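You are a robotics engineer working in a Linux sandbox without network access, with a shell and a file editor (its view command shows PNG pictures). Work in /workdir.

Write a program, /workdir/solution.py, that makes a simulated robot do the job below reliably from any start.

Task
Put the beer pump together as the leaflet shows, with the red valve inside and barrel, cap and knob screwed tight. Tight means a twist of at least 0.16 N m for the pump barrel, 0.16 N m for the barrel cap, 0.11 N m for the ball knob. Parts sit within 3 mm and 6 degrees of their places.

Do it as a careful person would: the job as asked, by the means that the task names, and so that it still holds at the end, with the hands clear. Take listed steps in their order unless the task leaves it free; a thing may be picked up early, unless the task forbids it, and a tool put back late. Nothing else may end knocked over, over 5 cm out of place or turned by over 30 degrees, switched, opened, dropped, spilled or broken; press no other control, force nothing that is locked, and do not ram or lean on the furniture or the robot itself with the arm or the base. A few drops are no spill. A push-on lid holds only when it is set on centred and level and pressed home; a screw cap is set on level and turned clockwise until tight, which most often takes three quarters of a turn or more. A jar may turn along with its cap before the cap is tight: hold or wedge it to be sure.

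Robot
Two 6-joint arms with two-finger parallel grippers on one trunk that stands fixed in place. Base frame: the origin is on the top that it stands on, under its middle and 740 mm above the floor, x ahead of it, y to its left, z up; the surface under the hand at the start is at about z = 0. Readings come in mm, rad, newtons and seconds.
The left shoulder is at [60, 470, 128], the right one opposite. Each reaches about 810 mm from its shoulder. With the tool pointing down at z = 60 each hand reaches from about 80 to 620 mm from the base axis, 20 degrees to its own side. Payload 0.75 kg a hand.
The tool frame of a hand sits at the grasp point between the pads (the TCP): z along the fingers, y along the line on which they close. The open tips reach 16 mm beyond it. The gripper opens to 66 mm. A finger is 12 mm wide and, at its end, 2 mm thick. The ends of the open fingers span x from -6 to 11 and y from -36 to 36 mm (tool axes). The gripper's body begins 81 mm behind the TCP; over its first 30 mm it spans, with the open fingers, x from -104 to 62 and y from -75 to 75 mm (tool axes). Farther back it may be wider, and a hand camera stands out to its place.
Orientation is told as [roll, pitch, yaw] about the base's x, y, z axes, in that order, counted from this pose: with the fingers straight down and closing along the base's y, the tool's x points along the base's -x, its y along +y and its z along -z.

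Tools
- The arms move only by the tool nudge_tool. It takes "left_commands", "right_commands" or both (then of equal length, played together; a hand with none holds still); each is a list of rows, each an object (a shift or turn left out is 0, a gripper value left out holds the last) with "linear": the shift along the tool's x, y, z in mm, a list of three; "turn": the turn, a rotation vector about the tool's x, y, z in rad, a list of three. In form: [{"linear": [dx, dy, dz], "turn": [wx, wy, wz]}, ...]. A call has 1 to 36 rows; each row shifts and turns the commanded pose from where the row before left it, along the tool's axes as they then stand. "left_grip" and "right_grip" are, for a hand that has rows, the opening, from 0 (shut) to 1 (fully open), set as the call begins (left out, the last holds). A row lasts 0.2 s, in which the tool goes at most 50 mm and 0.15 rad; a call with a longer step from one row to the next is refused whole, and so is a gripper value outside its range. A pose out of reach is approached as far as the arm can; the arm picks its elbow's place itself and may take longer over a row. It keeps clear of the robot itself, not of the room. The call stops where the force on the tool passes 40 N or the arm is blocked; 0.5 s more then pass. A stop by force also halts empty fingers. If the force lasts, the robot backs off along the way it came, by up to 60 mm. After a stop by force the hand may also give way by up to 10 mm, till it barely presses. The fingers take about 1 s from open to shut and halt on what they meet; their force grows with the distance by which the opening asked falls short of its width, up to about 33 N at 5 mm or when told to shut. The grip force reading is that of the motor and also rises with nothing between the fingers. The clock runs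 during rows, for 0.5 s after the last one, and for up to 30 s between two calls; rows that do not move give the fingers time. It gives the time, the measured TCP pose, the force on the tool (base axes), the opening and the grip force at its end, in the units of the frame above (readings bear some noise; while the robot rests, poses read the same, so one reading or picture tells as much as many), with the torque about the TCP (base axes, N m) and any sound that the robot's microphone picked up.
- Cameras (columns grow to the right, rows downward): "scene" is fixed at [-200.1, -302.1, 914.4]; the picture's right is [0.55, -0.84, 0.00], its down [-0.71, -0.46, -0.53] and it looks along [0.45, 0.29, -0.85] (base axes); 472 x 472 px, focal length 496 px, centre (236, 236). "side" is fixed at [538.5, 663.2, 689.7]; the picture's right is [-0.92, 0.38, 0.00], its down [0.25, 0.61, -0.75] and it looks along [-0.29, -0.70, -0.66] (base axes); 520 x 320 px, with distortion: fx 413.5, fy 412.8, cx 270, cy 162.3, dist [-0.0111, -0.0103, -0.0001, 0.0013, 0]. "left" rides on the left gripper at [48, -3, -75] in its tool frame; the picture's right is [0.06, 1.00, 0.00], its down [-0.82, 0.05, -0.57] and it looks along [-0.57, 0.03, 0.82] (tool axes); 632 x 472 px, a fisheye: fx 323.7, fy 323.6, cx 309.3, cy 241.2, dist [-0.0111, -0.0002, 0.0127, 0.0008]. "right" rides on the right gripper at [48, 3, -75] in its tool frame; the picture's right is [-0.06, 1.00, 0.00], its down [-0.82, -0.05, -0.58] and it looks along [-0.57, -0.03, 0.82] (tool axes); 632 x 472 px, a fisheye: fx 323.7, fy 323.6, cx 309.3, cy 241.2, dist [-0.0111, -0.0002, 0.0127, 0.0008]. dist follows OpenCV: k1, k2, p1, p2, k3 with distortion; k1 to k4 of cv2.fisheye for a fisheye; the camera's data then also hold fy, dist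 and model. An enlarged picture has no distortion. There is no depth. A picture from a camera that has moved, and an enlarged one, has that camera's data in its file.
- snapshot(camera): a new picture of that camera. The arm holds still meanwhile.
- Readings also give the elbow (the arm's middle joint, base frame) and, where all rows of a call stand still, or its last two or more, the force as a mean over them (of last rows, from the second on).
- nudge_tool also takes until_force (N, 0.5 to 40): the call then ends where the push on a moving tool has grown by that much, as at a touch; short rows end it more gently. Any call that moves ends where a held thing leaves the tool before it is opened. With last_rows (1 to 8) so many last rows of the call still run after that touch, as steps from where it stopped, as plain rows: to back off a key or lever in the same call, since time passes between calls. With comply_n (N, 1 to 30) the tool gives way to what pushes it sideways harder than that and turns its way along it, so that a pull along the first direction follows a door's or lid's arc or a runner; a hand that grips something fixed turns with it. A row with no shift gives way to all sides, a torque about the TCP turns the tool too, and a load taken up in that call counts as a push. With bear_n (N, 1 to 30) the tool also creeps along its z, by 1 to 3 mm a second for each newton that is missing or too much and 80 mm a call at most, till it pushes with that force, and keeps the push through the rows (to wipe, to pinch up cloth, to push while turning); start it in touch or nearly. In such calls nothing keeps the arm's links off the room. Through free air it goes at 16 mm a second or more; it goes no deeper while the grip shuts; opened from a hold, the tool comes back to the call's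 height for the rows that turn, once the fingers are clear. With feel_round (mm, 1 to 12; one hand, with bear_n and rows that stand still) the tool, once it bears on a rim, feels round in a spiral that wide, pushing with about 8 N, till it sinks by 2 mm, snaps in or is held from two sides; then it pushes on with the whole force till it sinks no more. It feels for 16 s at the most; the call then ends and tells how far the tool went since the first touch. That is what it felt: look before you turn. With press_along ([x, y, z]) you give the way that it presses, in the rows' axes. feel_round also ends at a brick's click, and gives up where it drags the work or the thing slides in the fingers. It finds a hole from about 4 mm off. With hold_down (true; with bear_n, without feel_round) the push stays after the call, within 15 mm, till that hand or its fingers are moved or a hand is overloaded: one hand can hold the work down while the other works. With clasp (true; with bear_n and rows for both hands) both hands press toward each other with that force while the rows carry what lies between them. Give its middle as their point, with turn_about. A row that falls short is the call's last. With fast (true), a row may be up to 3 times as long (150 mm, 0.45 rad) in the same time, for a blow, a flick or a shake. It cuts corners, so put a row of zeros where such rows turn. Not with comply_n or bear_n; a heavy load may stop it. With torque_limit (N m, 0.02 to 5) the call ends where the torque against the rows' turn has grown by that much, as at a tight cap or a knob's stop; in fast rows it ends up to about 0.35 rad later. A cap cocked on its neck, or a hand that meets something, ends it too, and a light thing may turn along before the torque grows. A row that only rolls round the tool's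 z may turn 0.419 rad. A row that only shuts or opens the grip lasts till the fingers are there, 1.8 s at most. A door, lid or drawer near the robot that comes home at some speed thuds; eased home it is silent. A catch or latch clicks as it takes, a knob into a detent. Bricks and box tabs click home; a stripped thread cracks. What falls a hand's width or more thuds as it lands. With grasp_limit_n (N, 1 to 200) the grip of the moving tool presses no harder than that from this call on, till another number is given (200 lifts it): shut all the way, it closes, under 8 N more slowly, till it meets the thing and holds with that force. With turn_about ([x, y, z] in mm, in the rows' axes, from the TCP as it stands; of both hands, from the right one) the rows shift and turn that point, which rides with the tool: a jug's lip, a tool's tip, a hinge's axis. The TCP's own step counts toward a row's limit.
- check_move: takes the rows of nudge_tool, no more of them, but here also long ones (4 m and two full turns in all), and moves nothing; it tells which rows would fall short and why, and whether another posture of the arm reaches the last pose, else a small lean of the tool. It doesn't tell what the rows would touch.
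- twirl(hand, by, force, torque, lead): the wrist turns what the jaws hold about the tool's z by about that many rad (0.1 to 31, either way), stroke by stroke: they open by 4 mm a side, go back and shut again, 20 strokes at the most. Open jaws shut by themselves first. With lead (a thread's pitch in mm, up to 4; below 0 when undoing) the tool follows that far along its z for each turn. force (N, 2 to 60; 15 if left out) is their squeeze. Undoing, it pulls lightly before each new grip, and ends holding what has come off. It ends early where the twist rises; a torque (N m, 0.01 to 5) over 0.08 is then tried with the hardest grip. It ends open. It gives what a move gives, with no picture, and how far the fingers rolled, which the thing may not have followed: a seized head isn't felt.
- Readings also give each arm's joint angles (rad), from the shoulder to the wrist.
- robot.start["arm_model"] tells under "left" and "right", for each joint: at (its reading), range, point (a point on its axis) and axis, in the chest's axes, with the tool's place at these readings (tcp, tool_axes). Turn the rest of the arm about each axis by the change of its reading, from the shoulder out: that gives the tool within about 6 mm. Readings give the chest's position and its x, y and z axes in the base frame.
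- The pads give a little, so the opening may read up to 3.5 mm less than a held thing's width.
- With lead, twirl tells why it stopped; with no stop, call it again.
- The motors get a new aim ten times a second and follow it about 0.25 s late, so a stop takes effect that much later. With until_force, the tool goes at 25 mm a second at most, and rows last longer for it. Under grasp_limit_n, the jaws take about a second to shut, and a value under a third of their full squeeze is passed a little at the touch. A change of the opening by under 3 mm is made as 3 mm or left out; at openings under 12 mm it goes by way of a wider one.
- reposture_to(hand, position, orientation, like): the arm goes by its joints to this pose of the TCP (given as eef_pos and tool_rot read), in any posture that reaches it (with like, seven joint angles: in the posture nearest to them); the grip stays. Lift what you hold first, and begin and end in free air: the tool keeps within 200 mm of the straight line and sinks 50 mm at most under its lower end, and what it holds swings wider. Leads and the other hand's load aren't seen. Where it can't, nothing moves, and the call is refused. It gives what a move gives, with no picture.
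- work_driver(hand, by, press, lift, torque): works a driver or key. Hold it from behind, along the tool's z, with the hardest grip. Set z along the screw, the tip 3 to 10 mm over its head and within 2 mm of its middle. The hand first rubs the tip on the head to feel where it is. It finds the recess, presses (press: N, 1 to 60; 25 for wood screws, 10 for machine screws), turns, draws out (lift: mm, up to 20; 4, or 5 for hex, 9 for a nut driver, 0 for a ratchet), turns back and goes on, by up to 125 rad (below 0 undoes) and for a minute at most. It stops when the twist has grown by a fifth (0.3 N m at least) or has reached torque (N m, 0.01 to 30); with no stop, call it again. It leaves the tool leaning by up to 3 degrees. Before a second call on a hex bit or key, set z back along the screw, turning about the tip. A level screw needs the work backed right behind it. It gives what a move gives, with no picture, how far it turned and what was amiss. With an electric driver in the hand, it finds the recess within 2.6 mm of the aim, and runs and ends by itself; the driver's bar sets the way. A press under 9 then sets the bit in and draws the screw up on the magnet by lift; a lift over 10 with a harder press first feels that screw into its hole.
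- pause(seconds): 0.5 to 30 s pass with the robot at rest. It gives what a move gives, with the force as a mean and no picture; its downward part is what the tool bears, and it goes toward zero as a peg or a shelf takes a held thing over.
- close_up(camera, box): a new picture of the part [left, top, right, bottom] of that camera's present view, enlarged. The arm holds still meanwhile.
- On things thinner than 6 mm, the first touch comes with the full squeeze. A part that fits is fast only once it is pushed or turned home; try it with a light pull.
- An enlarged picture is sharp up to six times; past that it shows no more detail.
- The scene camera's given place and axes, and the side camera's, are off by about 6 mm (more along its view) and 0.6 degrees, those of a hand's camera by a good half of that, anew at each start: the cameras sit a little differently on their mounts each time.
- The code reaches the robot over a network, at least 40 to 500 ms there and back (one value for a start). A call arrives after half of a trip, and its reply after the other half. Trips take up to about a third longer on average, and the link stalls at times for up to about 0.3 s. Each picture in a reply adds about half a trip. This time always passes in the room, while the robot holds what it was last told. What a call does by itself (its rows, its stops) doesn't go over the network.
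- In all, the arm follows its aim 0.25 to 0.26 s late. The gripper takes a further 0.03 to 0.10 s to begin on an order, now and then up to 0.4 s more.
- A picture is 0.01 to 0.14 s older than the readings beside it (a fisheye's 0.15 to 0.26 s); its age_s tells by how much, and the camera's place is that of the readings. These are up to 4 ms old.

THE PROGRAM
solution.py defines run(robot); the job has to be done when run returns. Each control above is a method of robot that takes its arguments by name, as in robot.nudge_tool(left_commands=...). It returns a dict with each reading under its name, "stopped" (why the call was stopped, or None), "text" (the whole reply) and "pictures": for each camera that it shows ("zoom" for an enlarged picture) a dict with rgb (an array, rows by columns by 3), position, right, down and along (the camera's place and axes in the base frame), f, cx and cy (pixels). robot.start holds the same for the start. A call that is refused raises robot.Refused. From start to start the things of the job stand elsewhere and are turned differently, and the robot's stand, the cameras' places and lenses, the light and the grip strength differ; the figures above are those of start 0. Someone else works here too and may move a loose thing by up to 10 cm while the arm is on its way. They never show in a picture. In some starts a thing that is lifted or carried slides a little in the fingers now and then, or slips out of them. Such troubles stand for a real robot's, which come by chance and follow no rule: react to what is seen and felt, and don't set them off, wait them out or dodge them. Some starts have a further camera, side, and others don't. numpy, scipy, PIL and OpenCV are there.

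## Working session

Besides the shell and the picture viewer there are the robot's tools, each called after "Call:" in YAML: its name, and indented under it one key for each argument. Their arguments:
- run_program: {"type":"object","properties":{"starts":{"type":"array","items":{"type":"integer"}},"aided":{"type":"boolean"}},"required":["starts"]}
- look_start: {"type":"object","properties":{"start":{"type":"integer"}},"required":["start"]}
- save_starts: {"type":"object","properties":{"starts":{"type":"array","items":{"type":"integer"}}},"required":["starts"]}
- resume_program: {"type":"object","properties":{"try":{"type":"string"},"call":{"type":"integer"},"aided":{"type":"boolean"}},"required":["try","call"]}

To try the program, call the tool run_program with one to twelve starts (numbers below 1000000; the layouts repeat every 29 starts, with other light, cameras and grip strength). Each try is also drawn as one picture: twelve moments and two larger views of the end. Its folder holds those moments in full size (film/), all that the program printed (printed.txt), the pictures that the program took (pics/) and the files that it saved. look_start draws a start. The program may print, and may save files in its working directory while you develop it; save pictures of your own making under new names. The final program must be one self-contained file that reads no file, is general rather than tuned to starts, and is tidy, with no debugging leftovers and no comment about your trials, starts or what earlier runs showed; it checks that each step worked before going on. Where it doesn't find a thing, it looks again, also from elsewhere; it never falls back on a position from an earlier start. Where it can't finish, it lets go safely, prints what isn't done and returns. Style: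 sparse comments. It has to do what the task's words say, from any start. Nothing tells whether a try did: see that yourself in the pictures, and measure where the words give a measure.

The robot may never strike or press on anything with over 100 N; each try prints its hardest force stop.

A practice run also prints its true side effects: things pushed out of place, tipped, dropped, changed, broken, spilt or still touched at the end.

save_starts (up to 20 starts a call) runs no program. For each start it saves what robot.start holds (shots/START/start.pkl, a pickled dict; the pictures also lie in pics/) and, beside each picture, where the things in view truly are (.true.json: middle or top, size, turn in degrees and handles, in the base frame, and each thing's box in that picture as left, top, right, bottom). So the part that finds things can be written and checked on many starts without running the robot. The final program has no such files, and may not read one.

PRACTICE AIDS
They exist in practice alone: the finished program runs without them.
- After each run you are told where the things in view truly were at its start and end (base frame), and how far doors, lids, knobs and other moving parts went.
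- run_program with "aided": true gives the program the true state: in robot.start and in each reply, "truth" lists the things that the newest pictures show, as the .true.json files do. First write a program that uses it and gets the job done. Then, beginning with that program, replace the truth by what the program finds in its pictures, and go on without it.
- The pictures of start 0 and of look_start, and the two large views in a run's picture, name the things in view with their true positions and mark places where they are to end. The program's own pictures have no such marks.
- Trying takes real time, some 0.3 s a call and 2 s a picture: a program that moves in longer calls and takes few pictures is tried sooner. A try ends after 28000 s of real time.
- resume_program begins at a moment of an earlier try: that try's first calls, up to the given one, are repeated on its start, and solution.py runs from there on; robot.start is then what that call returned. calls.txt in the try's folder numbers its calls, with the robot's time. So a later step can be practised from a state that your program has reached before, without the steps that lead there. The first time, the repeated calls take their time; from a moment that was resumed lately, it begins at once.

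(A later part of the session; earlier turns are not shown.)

```bash
cd /workdir && cat src/c_shapes.py src/d_arm.py
```

```text
# ---------------------------------------------------------------- the things, z along the pump's axis

def body_shape():
    s = Shape(3.0)
    s.turned(PLAIN, [(28.9, 12), (21.5, 21), (21.5, 63), (23.9, 63), (23.9, 72)], rings=[], sides=False).crease((23.9, 71.7))
    s.turned(PLAIN, [(15, 72), (15, 83), (14.1, 83.8)], bore=7, rings=[], sides=False).crease((14.1, 83.8), (7.3, 83.5))
    s.turned(BLACK, [(33.85, 0.1), (33.85, 9), (28.9, 12)])
    for k in (1, -1):
        s.bar(BLACK, (0, k * 43.85, 34), (7.85, 23.9, 9.95), 5.1)
    for a, b in (((-20, 0, 54), (-55, 0, 54)), ((-55, 0, 54), (-63, 0, 46)), ((-63, 0, 46), (-63, 0, 33))):
        s.rod(PLAIN, a, b, 5, 5, edges=False)
    return s.rod(BLACK, (-46.9, 0, 60), (-50.4, 0, 76.8), 3.1, 5.2).ball(BLACK, (-50.4, 0, 76.8), 5.2)


def valve_shape():
    s = Shape(1.2).turned(RED, [(5.9, 0), (6.7, 0.8), (6.7, 13)], rings=[0, 1])
    return s.turned(RED, [(10.5, 13), (10.5, 22), (9.6, 23)]).crease((3.5, 23))


def barrel_shape():
    s = Shape().turned(PLAIN, [(22.1, 0.7), (22.1, 18.6)], bore=15.5)
    s.turned(PLAIN, [(18.5, 18.6), (18.5, 43.5)], rings=[]).turned(GREEN, [(18.9, 43.5), (18.9, 95.3)])
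    s.turned(PLAIN, [(18.5, 95.3), (18.5, 126.5), (17.6, 129.6)], bore=16.7, rings=[1, 2])
    return s.turned(SHADE, [(16.8, 96), (16.8, 129.5)], bore=15.9, rings=[1], sides=False)


def plunger_shape():
    s = Shape(2.0).turned(WHITE, [(13.5, 0), (15.4, 2), (15.4, 5.3)]).turned(BLACK, [(15.4, 5.3), (15.4, 8.1)], rings=[])
    s.turned(WHITE, [(15.4, 8.1), (15.4, 12.9)])
    return s.turned(MIRROR, [(4, 12.9), (4, 175), (3, 176)], rings=[1]).crease((3, 176))


def cap_shape():
    s = Shape(2.0).turned(BLACK, [(24.1, 0), (24.1, 14.5)], bore=18.5, rings=[0])
    s.turned(BLACK, [(23.9, 14.5), (23.9, 16.5), (22.6, 18)], bore=4.5, rings=[])
    s.turned(BLACK, [(9, 18), (8.5, 22.8)], bore=4.5, rings=[])
    return s.crease((18.5, 0), (4.5, 14.5), (23.9, 16.5), (22.6, 18), (8.5, 22.8), (4.5, 22.8))


def knob_shape():
    return Shape(1.6).turned(BLACK, [(11.4, 0), (11.8, 16)], rings=[0]).ball(BLACK, (0, 0, 27.2), 17.7)


def block_shape():
    s = Shape(4.0).bar(PLAIN, (0, 0, 9), (75, 28, 9), 0.5)
    for x, r in ((-42.5, 7), (42.5, 16)):
        s = s.joined(Shape().turned(SHADE, [(r, 10), (r, 18.1)], rings=[1], sides=False), vec(x, 0, 0))
    return s


# A patch of colour by which a thing is first noticed: where on it and within what reach, its least and greatest
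# area, and the gaps that it may have.
Mark = namedtuple("Mark", "stuff place reach least most gap", defaults=(4,))
# Where a part goes: the height of its lower end; from there, the rises at which it enters and at which it first
# rests; how high it is hidden; its thread's pitch, the twist that ends the screwing, and the push meanwhile.
Seat = namedtuple("Seat", "height entry start hidden pitch twist push", defaults=(0, 0, 0))


class Part:
    """A thing on the table, covered by balls. Its frame's origin is at its lower end.

    rests: the ways it can lie, as (tilt of its axis, height of its origin).
    holds: where to grip it, as (height on its axis, width, how far beyond the TCP); the first is for fitting it.
    """

    def __init__(self, name, shape, length, balls, mark, rests, holds=(), seat=None):
        self.name, self.shape, self.length, self.balls = name, shape, length, np.array(balls, float)
        self.mark, self.rests, self.holds, self.seat = mark, rests, holds, seat
        self.radius = float((np.hypot(*self.balls[:, :2].T) + self.balls[:, 3]).max())
        self.pose = self.last_seen = None

    def placed(self, pose=None):
        return np.c_[(pose or self.pose)(self.balls[:, :3]), self.balls[:, 3]]

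    def middle(self, pose=None):
        return (pose or self.pose).at(self.length / 2)

    def resting(self, rest, spot, yaw):
        """Its pose when it lies in that way with its middle over the spot."""
        R = about(2, yaw) @ about(1, rest[0])
        return Pose(np.r_[spot[:2] - R[:2, 2] * self.length / 2, rest[1]], R)

    def rest_of(self, pose):
        return min(self.rests, key=lambda rest: abs(rest[0] - angle(pose.z, UP)))

    def laid(self, pose):
        """The nearest pose in which it rests on the table."""
        return self.resting(self.rest_of(pose), self.middle(pose), bearing(pose.z if lying(pose) else pose.R[:, 0]))

    def lose(self, where=None):
        self.last_seen = where if where is not None or self.pose is None else self.middle()
        self.pose = None

    def take_on(self, part):
        d = part.seat.height * UP
        self.shape = self.shape.joined(part.shape, d)
        self.balls = np.r_[self.balls, part.placed(Pose(d))]
        self.length = max(self.length, part.seat.height + part.length)
        if self.length > 150:
            self.holds = [(150, 38, 2)]


def lying(pose):
    return abs(pose.z[2]) < 0.8


def column(low, high, radius, count):
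    return [(0, 0, z, radius) for z in np.linspace(low, high, count)]


def make_parts():
    wings = [(0, s * y, 34, 13) for y in (31, 45, 58) for s in (1, -1)]
    tap = [(-36, 0, 54, 9), (-58, 0, 48, 13), (-63, 0, 36, 8), (-50, 0, 73, 11), (27, 0, 52, 8)]
    rim = [(*(13 * heading(a)[:2]), 10, 14) for a in ALL_ROUND[::3]]
    return [
        Part("pump body", body_shape(), 84, [(0, 0, 4, 36), (0, 0, 36, 26), (0, 0, 64, 27)] + wings + tap,
             Mark(BLACK, (0, 0, 28), 30, 900, 9000, 30), [(0, 0)], [(67, 48, 3)]),
        Part("drying block", block_shape(), 18, [(x, y, 5, 18) for x in np.linspace(-62, 62, 8) for y in (-15, 15)],
             Mark(SHADE, (-42.5, 0, 18), 6, 40, 400), [(0, 0)]),
        Part("check valve", valve_shape(), 23, [(0, 0, 6, 9), (0, 0, 16, 12.5)],
             Mark(RED, (0, 0, 14), 6, 150, 900), [(0, 0), (np.pi / 2, 10.5), (1.28, 6.4), (np.pi, 23)],
             [(18, 21, 11), (16, 21, 14)], Seat(71.2, 13, 0, 13)),
        Part("pump barrel", barrel_shape(), 130, [(0, 0, 12, 25)] + column(34, 117, 22, 6),
             Mark(GREEN, (0, 0, 69), 12, 300, 3200), [(0, 0), (1.6, 22.6), (np.pi, 130)],
             [(108, 37, 0), (75, 38, 2), (55, 38, 2)], Seat(72, 23, 6.5, 0, 2.2, 0.2, 7)),
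        Part("pump plunger", plunger_shape(), 176, [(0, 0, 7, 17)] + column(24, 172, 7, 15),
             Mark(WHITE, (0, 0, 10), 10, 120, 1500, 10), [(0, 0), (1.64, 16.2)],
             [(131, 8, 2), (100, 8, 10), (60, 8, 8)], Seat(94, 108, 0, 112)),
        Part("barrel cap", cap_shape(), 23, [(0, 0, 12, 13)] + rim,
             Mark(BLACK, (0, 0, 12), 10, 600, 3400), [(0, 0), (np.pi / 2, 24), (np.pi, 23)],
             [(9, 48, 9), (9, 48, 4)], Seat(190, 80, 6, 0, 2.0, 0.2, 7)),
        Part("ball knob", knob_shape(), 45, [(0, 0, 27.2, 18), (0, 0, 8, 14)],
             Mark(BLACK, (0, 0, 25), 10, 500, 2200), [(0, 0), (1.36, 11.6)],
             [(27.2, 35, 2), (27.2, 35, 5)], Seat(259, 11, 8, 0, 1.25, 0.125, 12))]

# ---------------------------------------------------------------- the arms

MOUNT = {"left": Pose([48, -3, -74.5], rot([-0.4905, -0.4612, 1.4597])),
         "right": Pose([48, 3, -74.5], rot([-0.4687, -0.4979, 1.5745]))}
# What may differ between the readings and the true arm: joint zeros, give under weight, camera mount, foot.
ERROR_SPREAD = vec(0.025, 0.02, 0.02, 0.06, 0.045, 0.045, 0.001, 0.0015, 0.01, 0.01,
                   2.5, 2.5, 2.5, 0.005, 0.005, 0.005, 2.5, 2.5, 1.5, 0.002, 0.002)
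# How far the joints trail their aims: by friction (rad), under the arm's weight and under a push (rad per N m).
FRICTION = vec(4.9, 8.5, 7.0, 2.0, 3.0, 5.0) * 1e-3
SAG = vec(0, 2.3, 2.4, 0, 0, 0) * 1e-3
GIVE = vec(18, 4, 4, 28, 13, 70) * 1e-3
MIDDLE = vec(1.0, 0.3, 1.4, 0.0, 1.45, 0.9)
OPENING = 66.0
TIPS = vec((-4, 0, 16), (8.5, 0, 16))
FINGER = vec((-4, -1.5, 18), (8.5, -1.5, 18), (-4, 4, 18), (8.5, 4, 18), (-13, -1.5, -8), (13, -1.5, -8),
             (-17, -1.5, -82), (19, -1.5, -82), (-17, 42, -46), (19, 42, -46), (-17, 42, -82), (19, 42, -82))


def true_joints(hand, errors, q):
    return q + errors[:6] + np.r_[0, errors[6:10], 0] * gravity(hand, q)


def foot(hand, errors):
    R = rot(np.r_[errors[19:21], 0])
    return Pose(shoulder(hand) - R @ shoulder(hand) + errors[16:19], R)


def true_cameras(hand, errors, q):
    p, R = chain(hand, true_joints(hand, errors, q))[:2]
    F, M = foot(hand, errors), nudged(MOUNT[hand], errors[10:16])
    return F(p + R @ M.p), F.R @ R @ M.R


def hand_balls(width):
    """Balls (x, y, z, radius in the tool frame) that cover a hand; the first ten are the fingers."""
    finger = [(2, 3, 9, 6), (2, 6, -4, 9), (2, 10, -21, 13), (0, 16, -44, 19), (0, 15, -68, 20)]
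    return np.array([(x, s * (width / 2 + y), z, r) for x, y, z, r in finger for s in (1, -1)]
                    + [(x, y, -100, 22) for x in (-18, 18) for y in (-56, -19, 19, 56)]
                    + [(48, 0, -80, 17), (-48, 0, -115, 26), (-82, 0, -108, 31), (0, 0, -150, 42), (0, 0, -200, 48)])


class Arm:
    def __init__(self, world, hand):
        self.world, self.hand = world, hand
        self.errors = np.zeros(len(ERROR_SPREAD))
        self.slack = np.zeros(6)
        self.held = self.steadies = None
        self.update(world.start)
        self.resync()

    def update(self, reply):
        h = self.hand
        R = Rotation.from_euler("xyz", reply[h + "_tool_rot"]).as_matrix() @ DOWNWARD
        self.read = Pose(reply[h + "_eef_pos"], R)
        self.q = self.joints_of(self.read, np.delete(reply[h + "_joint angles"], 2))
        self.width = float(reply[h + "_grip_width"])
        self.twist = -float(reply[h + "_wrist_torque"] @ self.read.z)

    def joints_of(self, read, near):
        q = inverse(self.hand, read.p, read.R, near[4] < 0)
        return q if np.abs(q - near).max() < 0.15 else np.array(near, float)

    def resync(self):
        self.aim = forward(self.hand, self.q - SAG * gravity(self.hand, self.q))
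        self.slack[:] = 0

    def pose_at(self, q):
        return foot(self.hand, self.errors) @ forward(self.hand, true_joints(self.hand, self.errors, q))

    @property
    def pose(self):
        return self.pose_at(self.q)

    @property
    def mount(self):
        return nudged(MOUNT[self.hand], self.errors[10:16])

    def postures(self, poses):
        """The joint readings at which the tool truly has each of these poses."""
        back = foot(self.hand, self.errors).inv()
        t = inverse(self.hand, back([pose.p for pose in poses]), back.R @ np.array([pose.R for pose in poses]))
        q = 2 * t - true_joints(self.hand, self.errors, t)
        return q + t - true_joints(self.hand, self.errors, q)

    def solve(self, pose, margin=0.05):
        q = self.postures([pose])[0]
        return q if leeway(q) > margin else None

    def balls(self, Q, width=None, load=True, slim=0.0):
        """Balls that cover the arm and its load, at each of these postures; slim thins the fingertips."""
        p, R, elbow, wrist, _ = chain(self.hand, true_joints(self.hand, self.errors, np.atleast_2d(Q)))
        B = hand_balls(self.width if width is None else width)
        B[:4, 3] -= slim
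        if self.held and load:
            B = np.r_[B, self.held.part.placed(self.held.pose)]
        links = [wrist + t * (elbow - wrist) for t in (0.15, 0.3, 0.47, 0.64, 0.82, 1)]
        links += [elbow + t * (shoulder(self.hand) - elbow) for t in (0.2, 0.4, 0.6)]
        X = np.concatenate([p[:, None] + B[:, :3] @ R.transpose(0, 2, 1), np.stack(links, 1)], 1)
        return foot(self.hand, self.errors)(X), np.r_[B[:, 3], 50, 44, 32, 32, 34, 44, 38, 34, 34]

    def room(self, Q, skip=(), **how):
        """How far the arm stays from everything at each posture (mm)."""
        return np.concatenate([self.world.clearance(self, *self.balls(Q[k:k + 100], **how), skip)
                               for k in range(0, len(Q), 100)])

    # ---- moving

    def command(self, poses, grip=None, **options):
        rows, at = [], self.aim
        for pose in poses:
            d = at.inv() @ pose
            rows.append({"linear": d.p.tolist(), "turn": rotvec(d.R).tolist()})
            at = pose
        options[self.hand + "_commands"] = rows
        if grip is not None:
            options[self.hand + "_grip"] = float(np.clip(grip / OPENING, 0, 1))
        reply = self.world.call("nudge_tool", **options)
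        self.aim = at
        if reply["stopped"] or norm(at.p - self.read.p) > 60:
            self.resync()
        return reply

    def aims(self, path, step, ease):
        """Rows for a path of postures, each led by as much as friction and weight hold the joints back."""
        path = np.array([self.q] + list(path))
        P, R = chain(self.hand, path)[:2]
        cost = np.maximum(np.linalg.norm(np.diff(P, axis=0), axis=1) / step, np.abs(np.diff(path, axis=0)).max(1) / 0.22)
        turn = np.linalg.norm(Rotation.from_matrix(R[1:] @ R[:-1].transpose(0, 2, 1)).as_rotvec(), axis=1)
        length = np.r_[0, np.cumsum(np.maximum(cost, turn / min(0.115, step / 200)) + 1e-9)]
        pace = np.ones(int(np.ceil(length[-1] + (1.0 if ease and length[-1] > 0.6 else 0))))
        if ease and len(pace) > 1:
            pace[[0, -1]] = 0.5
        marks = np.cumsum(pace) / pace.sum() * length[-1]
        Q = np.stack([np.interp(marks, length, path[:, j]) for j in range(6)], 1)
        out, joint, lead = [], self.q.copy(), np.zeros(6)
        for q in Q:
            moving = np.abs(q - joint) > 0.0007
            lead = np.where(moving, np.sign(q - joint), lead)
            joint = np.where(moving, q, joint)
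            out.append(q + FRICTION * lead - SAG * gravity(self.hand, q) + self.slack)
        poses, at = [], self.aim
        for q in out:
            d = offset(forward(self.hand, q), at)
            n = int(max(norm(d[:3]) / 48, norm(d[3:]) / 0.147)) + 1
            poses += [nudged(at, d * (k + 1) / n) for k in range(n)]
            at = poses[-1]
        return poses, lead

    def follow(self, path, step=36.0, grip=None, ease=True, learn=True, **options):
        poses, lead = self.aims(path, step, ease)
        for k in range(0, len(poses), 36):
            reply = self.command(poses[k:k + 36], grip, **options)
            if reply["stopped"]:
                return reply
        miss = path[-1] - self.q
        if learn and np.abs(miss).max() > 0.06:
            self.resync()
        elif learn:
            self.slack += 0.55 * miss * np.abs(lead)
            if np.abs(self.slack).max() > 0.03:
                self.aim = forward(self.hand, self.joints_of(self.aim, self.q) - self.slack)
                self.slack[:] = 0
        return reply

    def straight(self, a, b):
        d = offset(b, a)
        n = int(max(norm(d[:3]) / 8, norm(d[3:]) / 0.04)) + 1
        path = self.postures([nudged(a, d * (k + 1) / n) for k in range(n)])
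        return list(path) if leeway(path).min() > 0.005 else None

    def line(self, pose, step=25.0, **options):
        path = self.straight(self.pose, pose)
        if path is None:
            raise Trouble("the %s arm can't reach" % self.hand)
        return self.follow(path, step, **options)

    def settle(self, pose, tolerance=0.7, point=(0, 0, 0), tries=6):
        """Corrects until that point of the tool is in its place; height counts for less."""
        for k in range(tries + 1):
            self.world.rest()
            miss = (pose(point) - self.pose(point)) * (1, 1, 0.5)
            if norm(miss) < tolerance * (1 + 0.1 * k) and norm(offset(pose, self.pose)[3:]) < 0.02:
                return True
            if k < tries:
                self.line(pose, ease=False)
        return False

    def route(self, goal, skip=(), want=22.0):
        """A clear way through joint space, or None."""
        ends = self.room([self.q, goal], skip)

        def leg(a, b):
            return a + np.linspace(0, 1, int(np.abs(b - a).max() / 0.025) + 2)[:, None] * (b - a)

        def clear(a, b):
            Q = leg(a, b)
            need = np.minimum(want, np.minimum(ends[0] - 1.5 + 35 * np.abs(Q - self.q).max(1),
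                                               ends[1] - 1.5 + 35 * np.abs(Q - goal).max(1)))
            return bool(np.all(self.room(Q, skip) >= need))

        def raised(q, by):
            pose = self.pose_at(q)
            return self.solve(pose.moved(UP * by + 0.25 * by * (shoulder(self.hand) - pose.p) * (1, 1, 0) / 500))

        # An empty hand takes longer trips high, over whatever may have been moved since it was seen.
        X, radii = self.balls([self.q, goal])
        far = norm((X[0, 0] - X[1, 0])[:2]) > 70 and not self.held
        rises = [np.maximum(top - (X[..., 2] - radii).min(1), 0) for top in (205, 130, 70) if far]
        rises += [(0, 0), (0, 60), (60, 0), (60, 60), (0, 140), (140, 0), (140, 140), (220, 0), (0, 220), (220, 220)]
        ways = ([self.q] + [raised(q, h) for q, h in zip((self.q, goal), both) if h] + [goal] for both in rises)
        way = next((w for w in ways if all(q is not None for q in w) and all(map(clear, w, w[1:]))), None)
        way = way or self.search(goal, clear)
        return way and list(np.concatenate([leg(a, b)[1:] for a, b in zip(way, way[1:])]))

    def search(self, goal, clear):
        rng = self.world.rng
        low = np.maximum(np.minimum(self.q, goal) - vec(0.7, 0.9, 0.9, 0.6, 0.7, 1.0), Q_LOW + 0.1)
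        high = np.minimum(np.maximum(self.q, goal) + vec(0.7, 0.4, 0.5, 0.6, 0.7, 1.0), Q_HIGH - 0.1)
        trees = [[[self.q]], [[goal]]]
        for k in range(900):
            grow, other = trees[k % 2], trees[1 - k % 2]
            to = rng.uniform(low, high)
            branch = min(grow, key=lambda w: norm(w[-1] - to))
            to = branch[-1] + (to - branch[-1]) * min(1, rng.uniform(0.1, 0.7) / norm(to - branch[-1]))
            if leeway(to) < 0.05 or not clear(branch[-1], to):
                continue
            grow.append(branch + [to])
            near = min(other, key=lambda w: norm(w[-1] - to))
            if clear(to, near[-1]):
                way = grow[-1] + near[::-1] if k % 2 == 0 else near + grow[-1][::-1]
                short = [way.pop(0)]
                while way:
                    j = max(i for i in range(len(way)) if i == 0 or clear(short[-1], way[i]))
                    short.append(way[j])
                    way = way[j + 1:]
                return short
        return None

    def go(self, pose, skip=(), step=36.0, grip=None):
        goal = pose if isinstance(pose, np.ndarray) else self.solve(pose)
        if goal is None:
            raise Trouble("the %s arm can't reach" % self.hand)
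        for _ in range(3):
            path = self.route(goal, skip) or self.route(goal, skip, 10.0)
            if not path:
                raise Trouble("the %s arm has no clear way" % self.hand)
            reply = self.follow(path, step, None if self.held else grip)
            self.check_hold()
            if not reply["stopped"] and np.abs(goal - self.q).max() < 0.05:
                return
        raise Trouble("the %s arm doesn't get there" % self.hand)

    def check_hold(self):
        if self.held and self.width < min(0.5 * self.held.width, self.held.width - 6.5):
            part, self.held = self.held.part, None
            part.lose(self.pose.p)
            raise Trouble("the %s slipped out of the fingers" % part.name)

    def grip(self, width):
        opening = width > self.width
        self.command([self.aim], width)
        self.world.rest()
        if opening:
            self.resync()

    def press(self, force):
        """Bears straight down with about that force on what the tool touches."""
        own = gravity(self.hand, self.q)
        aim = forward(self.hand, self.q - SAG * own + GIVE * (gravity(self.hand, self.q, force) - own))
        self.command([nudged(self.aim, offset(aim, self.aim) * k / 3) for k in (1, 2, 3)])

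    def roll(self, by, rate, **options):
        """Rolls the tool, clockwise if it points down. Tells whether it was stopped."""
        rows = int(np.ceil(abs(by) / rate))
        for k in range(0, rows, 36):
            if self.command(spun(self.aim, np.arange(1, min(rows - k, 36) + 1) * by / rows), **options)["stopped"]:
                return True
        return False

    @property
    def rolled(self):
        return -SIDE[self.hand] * self.q[5]

    # ---- looking

    @staticmethod
    def fingers(width):
        return [(FINGER + (0, width / 2, 0)) * (1, s, 1) for s in (1, -1)]

    def view_of(self, pic):
        view = View(pic)
        view.arm = self
        view.q = self.q = self.joints_of(view.told @ MOUNT[self.hand].inv(), self.q)
        view.at = self.pose @ self.mount
        return view.behind(self.world.robot_balls(self), map(self.pose, self.fingers(self.width)))

    def snapshot(self):
        self.world.rest()
        return self.view_of(self.world.call("snapshot", camera=self.hand)["pictures"][self.hand])

    def close_up(self, balls, spare):
        self.world.rest()
        lens = View(self.world.start["pictures"][self.hand], self.pose @ self.mount)
        px = lens.project(balls[:, None, :3] + (balls[:, None, 3:] + spare) * np.r_[lens.at.R.T[:2], -lens.at.R.T[:2]])
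        low, high, size = px.min((0, 1)), px.max((0, 1)), vec(lens.w, lens.h)
        middle, half = np.clip((low + high) / 2, 35, size - 35), np.maximum((high - low) / 2, 35)
        box = [int(x) for x in np.r_[np.maximum(middle - half, 0), np.minimum(middle + half, size)]]
        return self.view_of(self.world.call("close_up", camera=self.hand, box=box)["pictures"]["zoom"])


class Calibration:
    """Works out both arms' errors from their cameras' sights of the pump body standing on the table."""

    def __init__(self, arms):
        self.arms = list(arms)
        self.stands, self.sights = [], []

    def new_stand(self, pose):
        self.stands.append(vec(pose.p[0], pose.p[1], bearing(pose.R[:, 0])))

    @property
    def body(self):
        x, y, yaw = self.stands[-1]
        return Pose([x, y, 0], about(2, yaw))

    def add(self, view, found):
        spread = np.linalg.inv(4 * found.info + 1e-9 * np.eye(6)) + np.diag(np.repeat([0.2, 0.002], 3) ** 2)
        weight = np.linalg.cholesky(np.linalg.inv(spread)).T
        self.sights.append((view.arm, view.q, len(self.stands) - 1, view.at.inv() @ found.pose, weight))

    def count(self, arm):
        return sum(sight[0] is arm for sight in self.sights)

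    def solve(self):
        """Updates the arms and the body's stands; tells how badly each sight disagrees."""
        n = len(ERROR_SPREAD)
        before = np.array(self.stands)

        def misses(x):
            stands = before + x[2 * n:].reshape(-1, 3) * (10, 10, 0.1)
            out = np.zeros((len(self.sights), 6))
            for k, arm in enumerate(self.arms):
                own = [i for i, s in enumerate(self.sights) if s[0] is arm]
                if own:
                    _, q, stand, seen, weight = zip(*(self.sights[i] for i in own))
                    p, R = true_cameras(arm.hand, x[k * n:k * n + n] * ERROR_SPREAD, np.array(q))
                    at = stands[list(stand)]
                    shift = p + np.einsum("nij,nj->ni", R, [s.p for s in seen]) - at * (1, 1, 0)
                    turn = rotvec(R @ np.array([s.R for s in seen]) @ about(2, -at[:, 2]))
                    out[own] = np.einsum("nij,nj->ni", np.array(weight), np.c_[shift, turn])
            return out

        def residuals(x):
            m = misses(x)
            m = m / (1 + (m * m).sum(1, keepdims=True) / 60) ** 0.3
            # The tool's place is read nearly right in the middle of the work space.
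            level = [(foot(a.hand, e) @ forward(a.hand, true_joints(a.hand, e, q))).p - forward(a.hand, q).p
                     for a, e, q in zip(self.arms, x[:2 * n].reshape(2, n) * ERROR_SPREAD, [MIDDLE] * 2)]
            return np.r_[m.ravel(), x[:2 * n], 0.1 * x[2 * n:], np.ravel(level) / 7]

        start = np.r_[np.concatenate([a.errors / ERROR_SPREAD for a in self.arms]), np.zeros(before.size)]
        x = least_squares(residuals, start, method="lm", max_nfev=15 * len(start)).x
        for k, arm in enumerate(self.arms):
            arm.errors = x[k * n:k * n + n] * ERROR_SPREAD
        self.stands = list(before + x[2 * n:].reshape(-1, 3) * (10, 10, 0.1))
        return np.linalg.norm(misses(x), axis=1)
```

```bash
cd /workdir && cat src/e_world.py src/f_senses.py
```

```text
# ---------------------------------------------------------------- the table and what is on it

# The leaflet is a tent of card: half its depth, half its width, and its height.
LEAFLET = vec(96.5, 210, 265)
TENT = LEAFLET * ((-1, -1, 0), (-1, 1, 0), (1, -1, 0), (1, 1, 0), (0, -1, 1), (0, 1, 1))


class World:
    def __init__(self, robot):
        self.robot, self.start = robot, robot.start
        self.resting = True
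        self.rng = np.random.default_rng(1)
        self.arms = [Arm(self, hand) for hand in SIDE]
        self.calibration = Calibration(self.arms)
        self.parts = make_parts()
        self.body, self.block, self.valve, self.barrel, self.plunger, self.cap, self.knob = self.parts
        self.leaflet = None
        self.doubt = 45.0
        self.ceiling = 0.0
        self.reserved = np.zeros((0, 4))
        self.posts = [(vec(0, 0, 0), vec(0, 0, 45), 47), (vec(0, 0, 0), vec(-200, 0, 700), 32)]
        for hand in SIDE:
            under = shoulder(hand) * (1, 1, 0)
            self.posts += [(under, shoulder(hand), 62), (under - 101 * UP, under - 100 * UP, 150)]

    def call(self, name, **arguments):
        try:
            reply = getattr(self.robot, name)(**arguments)
        except self.robot.Refused as refusal:
            raise Trouble("a call was refused: %s" % refusal)
        if "clock" in reply:
            for arm in self.arms:
                arm.update(reply)
            self.resting = name == "pause"
        return reply

    def rest(self):
        """Lets the arms come to a standstill, so that readings and pictures agree."""
        if not self.resting:
            self.call("pause", seconds=0.7)

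    def other(self, arm):
        return self.arms[arm is self.arms[0]]

    def standing(self):
        held = [arm.held.part for arm in self.arms if arm.held]
        return [part for part in self.parts if part.pose and part not in held]

    def obstacles(self, skip=()):
        return np.concatenate([np.zeros((0, 4))] + [part.placed() for part in self.standing() if part not in skip])

    def robot_balls(self, arm):
        """What of the robot this arm's camera may see, beyond its own fingers."""
        other = self.other(arm)
        X, radii = other.balls(other.q, load=False)
        posts = [(*x, r) for a, b, r in self.posts for x in np.linspace(a, b, int(norm(b - a) / r) + 2)]
        return np.r_[np.c_[X[0], radii + 3 + self.doubt / 2], posts]

    def leaflet_distance(self, X):
        if self.leaflet is None:
            return np.full(X.shape[:-1], 1e3)
        x, y, z = np.moveaxis(np.abs(self.leaflet.inv()(X)), -1, 0)
        beyond = np.stack([0.94 * (x - LEAFLET[0]) + 0.34 * z, y - LEAFLET[1], z - LEAFLET[2]], -1)
        return np.linalg.norm(np.maximum(beyond, 0), axis=-1) + np.minimum(beyond.max(-1), 0) - 8 - self.doubt

    def clearance(self, arm, X, radii, skip):
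        """For each set of balls, its least distance from the room, the things and the other arm."""
        d = np.minimum.reduce([self.leaflet_distance(X), X[..., 2] - self.ceiling, 720 - np.abs(X[..., :2]).max(-1)])
        for a, b, r in self.posts:
            d[:, :-3] = np.minimum(d[:, :-3], segment_distance(X[:, :-3], a, b) - r)
        d[:, -3:] += self.ceiling
        B, other = np.r_[self.obstacles(skip), self.reserved], self.other(arm)
        if other not in skip:
            Y, r = other.balls(other.q)
            B = np.r_[B, np.c_[Y[0], r + 4 + self.doubt / 3]]
        B = B[np.all((B[:, :3] > X.min((0, 1)) - 130) & (B[:, :3] < X.max((0, 1)) + 130), 1)]
        if len(B):
            d = np.minimum(d, (cdist(X.reshape(-1, 3), B[:, :3]) - B[:, 3]).min(1).reshape(d.shape))
        return (d - radii).min(1)

    def free_radius(self, spots, skip=()):
        """How much bare table there is round each spot."""
        X, B = spots * (1, 1, 0) + 15 * UP, self.obstacles(skip)
        gaps = [self.leaflet_distance(X) - 20] + [segment_distance(X, a, b) - r - 30 for a, b, r in self.posts]
        return np.min(gaps + list((cdist(X[:, :2], B[:, :2]) - B[:, 3]).T), 0)

    def park(self, arm):
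        if norm((arm.pose.p - shoulder(arm.hand))[:2]) > 230 or arm.pose.p[2] < 260:
            arm.go(Pose([150, 350 * SIDE[arm.hand], 300], tool_axes(-0.9 * SIDE[arm.hand], 0.3)), grip=OPENING)

    def lookouts(self, arm, targets, near, far, leans=(-0.45, 0.9), count=600, want=30.0):
        """Random clear postures from which the arm's camera has one of the targets in sight, beside the fingers."""
        rng, poses, mount, targets = self.rng, [], arm.mount, np.atleast_2d(targets)
        for target in targets[rng.integers(len(targets), size=count)]:
            R = tool_axes(rng.uniform(-np.pi, np.pi), rng.uniform(*leans)) @ about(0, rng.normal(0, 0.2))
            sight = R @ mount.R @ unit(vec(rng.uniform(-0.25, 0.25), rng.uniform(-0.42, -0.22), 1))
            poses.append(Pose(target - sight * rng.uniform(near, far) - R @ mount.p, R))
        Q = arm.postures(poses)
        Q = Q[leeway(Q) > 0.12]
        return Q[arm.room(Q) > want] if len(Q) else Q


def spots(step, margin=0):
    """A grid over the part of the table that the arms work on."""
    x, y = np.meshgrid(np.arange(50 - margin / 2, 580 + margin, step), np.arange(-420 - margin, 421 + margin, step))
    return np.c_[x.ravel(), y.ravel(), np.zeros(x.size)]


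def within(X, margin):
    return (X[..., 0] > 50 - margin / 2) & (X[..., 0] < 580 + margin) & (np.abs(X[..., 1]) < 420 + margin)


def tour(Q, start, count):
    """Some of these postures, as unlike as can be, in an order that is quick to visit."""
    picks = [np.argmin(np.abs(Q - start).max(1))]
    W = Q * (3, 2, 2, 1.5, 1.5, 0.6)
    while len(picks) < min(count, len(Q)):
        picks.append(np.argmax(cdist(W, W[picks]).min(1)))
    way = [picks.pop(0)]
    while picks:
        way.append(picks.pop(np.argmin(np.abs(Q[picks] - Q[way[-1]]).max(1))))
    return Q[way]


# ---------------------------------------------------------------- finding things

def colours(view):
    """Per pixel: the log of each colour against the table's, and the place on the table that lies behind it."""
    X = view.on_level(np.moveaxis(np.indices((view.h, view.w))[::-1], 0, -1), 10.0)
    log = np.log(view.smooth + 3)
    wood = view.sees(X) & within(X, 60) & (view.smooth[..., 0] > 1.25 * view.smooth[..., 2])
    log -= np.median(log[wood if wood.sum() > 3000 else ...].reshape(-1, 3), 0)
    return np.moveaxis(log, 2, 0), X


def patches(view, part):
    """The middles of the patches of colour that could be the part's mark."""
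    mark, ((r, g, b), X) = part.mark, colours(view)
    table = view.sees(X) & within(X, 80 if part.last_seen is None else 200)
    area = np.square(X - view.at.p).sum(2) / view.f ** 2
    mask = {RED: r - g > 0.55, GREEN: g - r > 0.4, WHITE: (b - r > 0.25) & (g > -0.3),
            BLACK: ((g < -0.55) & (b - r > 0.1)) | (g < -1.3),
            SHADE: (g - cv2.GaussianBlur(g, (0, 0), 12) < -0.3) & (b - r < 0.15)}[mark.stuff]
    mask = cv2.morphologyEx(np.uint8(mask & table), cv2.MORPH_OPEN, np.ones((3, 3)))
    size = int(mark.gap / np.sqrt(np.median(area[table]) if table.any() else 1)) | 1
    count, labels, _, middles = cv2.connectedComponentsWithStats(cv2.dilate(mask, np.ones((size, size))))
    areas = np.bincount(labels.ravel(), (area * mask).ravel(), count)
    return [middles[k] for k in np.argsort(-areas) if k and mark.least < areas[k] < mark.most][:6]


def identify(view, part, px, doubt):
    """The best fit among all the ways that the part can lie with its mark at this pixel."""
    tries = []
    for rest in part.rests:
        for yaw in ALL_ROUND if 1 < rest[0] < 2 or not part.seat else [0.0]:
            pose = part.resting(rest, np.zeros(2), yaw)
            mark = pose(part.mark.place)
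            pose = pose.moved(view.on_level(px, mark[2]) - mark)
            tries.append((Sight(view, part.shape, pose).best_shift(part.mark.reach)[1], pose, rest))
    fits = []
    for rest in part.rests:
        for _, pose, _ in sorted((t for t in tries if t[2] is rest), key=lambda t: -t[0])[:3]:
            fits.append(fit(view, part.shape, pose, on_table(15, doubt), part.mark.reach, 4.0))
    if not part.seat:
        other_way = spun(max(fits, key=lambda F: F.score).pose, [np.pi])[0]
        fits.append(fit(view, part.shape, other_way, on_table(15, doubt), 2.0, 4.0))
    return max(fits, key=lambda F: F.score * (1.05 if F.pose.z[2] > 0.9 else 1))


def on_table(slide, doubt=0.0):
    """How loosely a thing's pose is known if it stands on the table."""
    return vec(slide, slide, 0.6, 0.01, 0.01, 0.2) + doubt * vec(0.5, 0.5, 0.3, 0.002, 0.002, 0)


def find_leaflet(views):
    """The pose at which the leaflet covers the most of paper and the least of wood."""
    eyes, rays, votes = [], [], []
    for view in views:
        px = np.moveaxis(np.mgrid[0:view.h:7, 0:view.w:7][::-1], 0, -1)
        r, g, b = colours(view)[0][:, ::7, ::7]
        X = view.on_level(px, 0.0)
        vote = np.where(b - r > 0.2, (g > -0.6) & (X[..., 0] < 730) & (np.abs(X[..., 1]) < 540), -1.0 * (b - r < 0.1))
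        use = view.shows(px) & (vote != 0) & (X[..., 0] > 300)
        eyes.append(np.tile(view.at.p, (use.sum(), 1)))
        rays.append(view.ray(px[use]))
        votes.append(vote[use])
    eyes, rays, votes = map(np.concatenate, (eyes, rays, votes))
    faces = np.unique(ConvexHull(TENT).equations.round(6), axis=0)

    def score(place):
        R = about(2, place[2])
        return votes @ np.isfinite(entry(faces, (eyes - place * (1, 1, 0)) @ R, rays @ R))

    best = max((vec(x, y, 0) for x in range(440, 720, 55) for y in range(-300, 301, 75)), key=score)
    for step in vec(24, 32, 0.1) * 0.8 ** np.arange(14)[:, None]:
        best = max((best + step * (np.array(d) - 1) for d in np.ndindex(3, 3, 3)), key=score)
    return Pose(best * (1, 1, 0), about(2, best[2])) if score(best) > 40 else None


class Senses(World):
    def __init__(self, robot):
        super().__init__(robot)
        self.overviews = [arm.view_of(self.start["pictures"][arm.hand]) for arm in self.arms]
        self.leaflet = find_leaflet(self.overviews)

    def review_leaflet(self):
        for view in self.overviews:
            view.at = view.arm.pose_at(view.q) @ view.arm.mount
        self.leaflet = find_leaflet(self.overviews) or self.leaflet

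    def look_at_leaflet(self):
        """Each arm looks at the leaflet's end on its side."""
        self.ceiling = 190
        for arm in self.arms if self.leaflet else ():
            Q = self.lookouts(arm, self.leaflet(LEAFLET * (-1, 0.8 * SIDE[arm.hand], 0)), 330, 450, (-0.1, 0.6), want=50)
            if len(Q):
                self.park(self.other(arm))
                arm.go(tour(Q, arm.q, 1)[0])
                self.overviews.append(arm.snapshot())
                self.review_leaflet()
                self.scan(self.overviews[-1], self.parts)
        self.ceiling = 0

    def unexplained(self, view, skip=()):
        """The view without what is known to be in it."""
        tent = [self.leaflet(1.02 * TENT)] if self.leaflet else []
        return view.behind(self.obstacles(skip + (self.block,)) + (0, 0, 0, 2), tent)

    def spot(self, view, part):
        """Looks for the part, and checks the likeliest places in a close-up. Gives that and its fit, or None."""
        view = self.unexplained(view, (part,))
        alike = [self.cap, self.knob] if part in (self.cap, self.knob) else [part]
        fits = [identify(view, part, px, self.doubt) for px in patches(view, part)]
        for F in sorted((F for F in fits if F.share > 0.45 and F.shown > 0.6), key=lambda F: -F.share)[:2]:
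            near = self.unexplained(view.arm.close_up(part.placed(F.pose), 14), (part,))
            px = near.project(F.pose(part.mark.place))
            F, seen = max(((identify(near, p, px, self.doubt), p) for p in alike), key=lambda f: f[0].share)
            print("spot", part.name, seen is part, "%.2f %.2f" % (F.share, F.shown), F.pose.p, F.pose.z)  #dbg
            if seen is part and F.share > 0.55 and F.shown > 0.7:
                part.pose = part.laid(F.pose)
                return near, F
        return None

    def scan(self, view, wanted):
        for part in wanted:
            if not part.pose:
                self.spot(view, part)

    def survey(self, wanted):
        """Looks over the table, from one place after another, till these things are found."""
        cells = spots(30, 150) + 10 * UP
        cells = cells[self.free_radius(cells, self.parts) > -35]
        looked = np.zeros(len(cells))
        for k in range(22):
            missing = [part for part in wanted if not part.pose]
            if not missing or (k > 9 and missing == [self.block]):
                break
            self.ceiling = 190 if any(part.length > 100 and not part.pose for part in self.parts) else 70
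            lost = [part.last_seen for part in missing if part.last_seen is not None]
            worth = 0.3 ** looked * (within(cells, 1) + sum(0.2 + 8 * np.exp(-np.square((cells - x) / 110)[:, :2].sum(1))
                                                            for x in lost))
            targets, options = cells[self.rng.choice(len(cells), 200, p=worth / worth.sum())], []
            for arm, lens in zip(self.arms, self.lenses):
                for q in self.lookouts(arm, targets, 220, 400, (-0.35, 0.45), 500):
                    lens.at = arm.pose_at(q) @ arm.mount
                    options.append((worth @ well_seen(lens, cells) * (1 - 0.06 * np.abs(q - arm.q).max()), arm, q))
            for _, arm, q in sorted(options, key=lambda o: -o[0])[:4]:
                if arm.route(q):
                    self.park(self.other(arm))
                    arm.go(q, grip=OPENING)
                    view = arm.snapshot()
                    self.scan(view, missing)
                    looked += well_seen(view, cells)
                    break
        self.ceiling = 0
        for part in wanted:
            if not part.pose and part is not self.block:
                raise Trouble("the %s can't be found" % part.name)

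    @cached_property
    def lenses(self):
        return [View(self.start["pictures"][arm.hand], arm.mount).behind((), arm.fingers(OPENING)) for arm in self.arms]

    def sight_body(self, arm):
        """Adds the arm's present sight of the pump body to the calibration."""
        body, known = self.body, self.calibration.count(arm)
        spare = 12 if known >= 5 else 30
        if known:
            view = self.unexplained(arm.close_up(body.placed(), spare), (body,))
            F = fit(view, body.shape, body.pose, on_table(10, 45), spare, 4.0)
        if not known or F.share < 0.5:
            before, found = body.pose, self.spot(arm.snapshot(), body)
            if not found:
                return
            view, F = found
            if norm(body.pose.p - before.p) > (spare if known else 120):
                self.calibration.new_stand(body.pose)
        if F.shown > 0.6:
            self.calibration.add(view, F)
        if known < 4:
            self.calibration.solve()
        body.pose = self.calibration.body

    def calibrate(self, count, ceiling):
        """Looks at the pump body from many sides, to learn where the hands and their cameras truly are."""
        self.calibration.new_stand(self.body.pose)
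        for arm in self.arms:
            self.park(self.other(arm))
            self.ceiling, goal = ceiling, self.calibration.count(arm) + count
            for _ in range(3):
                Q = self.lookouts(arm, self.body.pose.at(50), ceiling + 100, ceiling + 230, count=2000)
                for q in tour(Q, arm.q, goal - self.calibration.count(arm)) if len(Q) else ():
                    if arm.route(q):
                        arm.go(q, grip=OPENING)
                        self.sight_body(arm)
                if self.calibration.count(arm) >= goal - 1:
                    break
            else:
                self.ceiling = 0
                raise Trouble("the %s camera doesn't make out the pump body" % arm.hand)
            misses = self.calibration.solve()
            print("cal", arm.hand, misses.round(0), self.calibration.body.p)  #dbg
            self.body.pose = self.calibration.body
        self.ceiling = self.doubt = 0

    def inspect(self, arm, part):
        """Measures a thing on the table from close by."""
        view = self.unexplained(arm.close_up(part.placed(), 12), (part,))
        F = fit(view, part.shape, part.pose, on_table(5), 9)
        print("inspect", part.name, "%.2f %.2f" % (F.share, F.shown), offset(F.pose, part.pose)[:3])  #dbg
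        if F.share < 0.45:
            part.lose()
            self.scan(arm.snapshot(), [part])
            self.survey([part])
            return False
        before, part.pose = part.pose, part.laid(F.pose)
        return norm(part.middle() - part.middle(before)) < 7 and angle(part.pose.z, before.z) < 0.15

    def inspect_held(self, arm, view=None):
        """Measures how the load sits in the fingers now."""
        grip, part = arm.held, arm.held.part
        view = copy.copy(view or arm.close_up(part.placed(arm.pose @ grip.pose), 12))
        view.at, down = arm.mount, -arm.pose.R[2] * (1, 0, 1)
        tilt = 0.003 if part is self.knob else 0.08
        fits = [fit(view, part.shape, grip.pose.moved(d * down), [3, 0.5, 3, 0.01, tilt, 0.02], 3) for d in (0, 4, 8, 13, -5)]
        F = max(fits, key=lambda F: F.share)
        print("held", part.name, ["%.2f" % F.share for F in fits], F.pose.p - grip.pose.p, F.pose.z - grip.pose.z)  #dbg
        if F.share > 0.45:
            grip.pose = F.pose


def well_seen(view, cells):
    """The cells that lie near enough, steeply enough below the camera, and with room round them in the picture."""
    to = cells - view.at.p
    whole = view.sees(cells[:, None] + vec((22, 0, 0), (-22, 0, 0), (0, 22, 0), (0, -22, 0))).all(1)
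    return whole & (np.linalg.norm(to, axis=1) < 470) & (unit(to)[:, 2] < -0.65)
```

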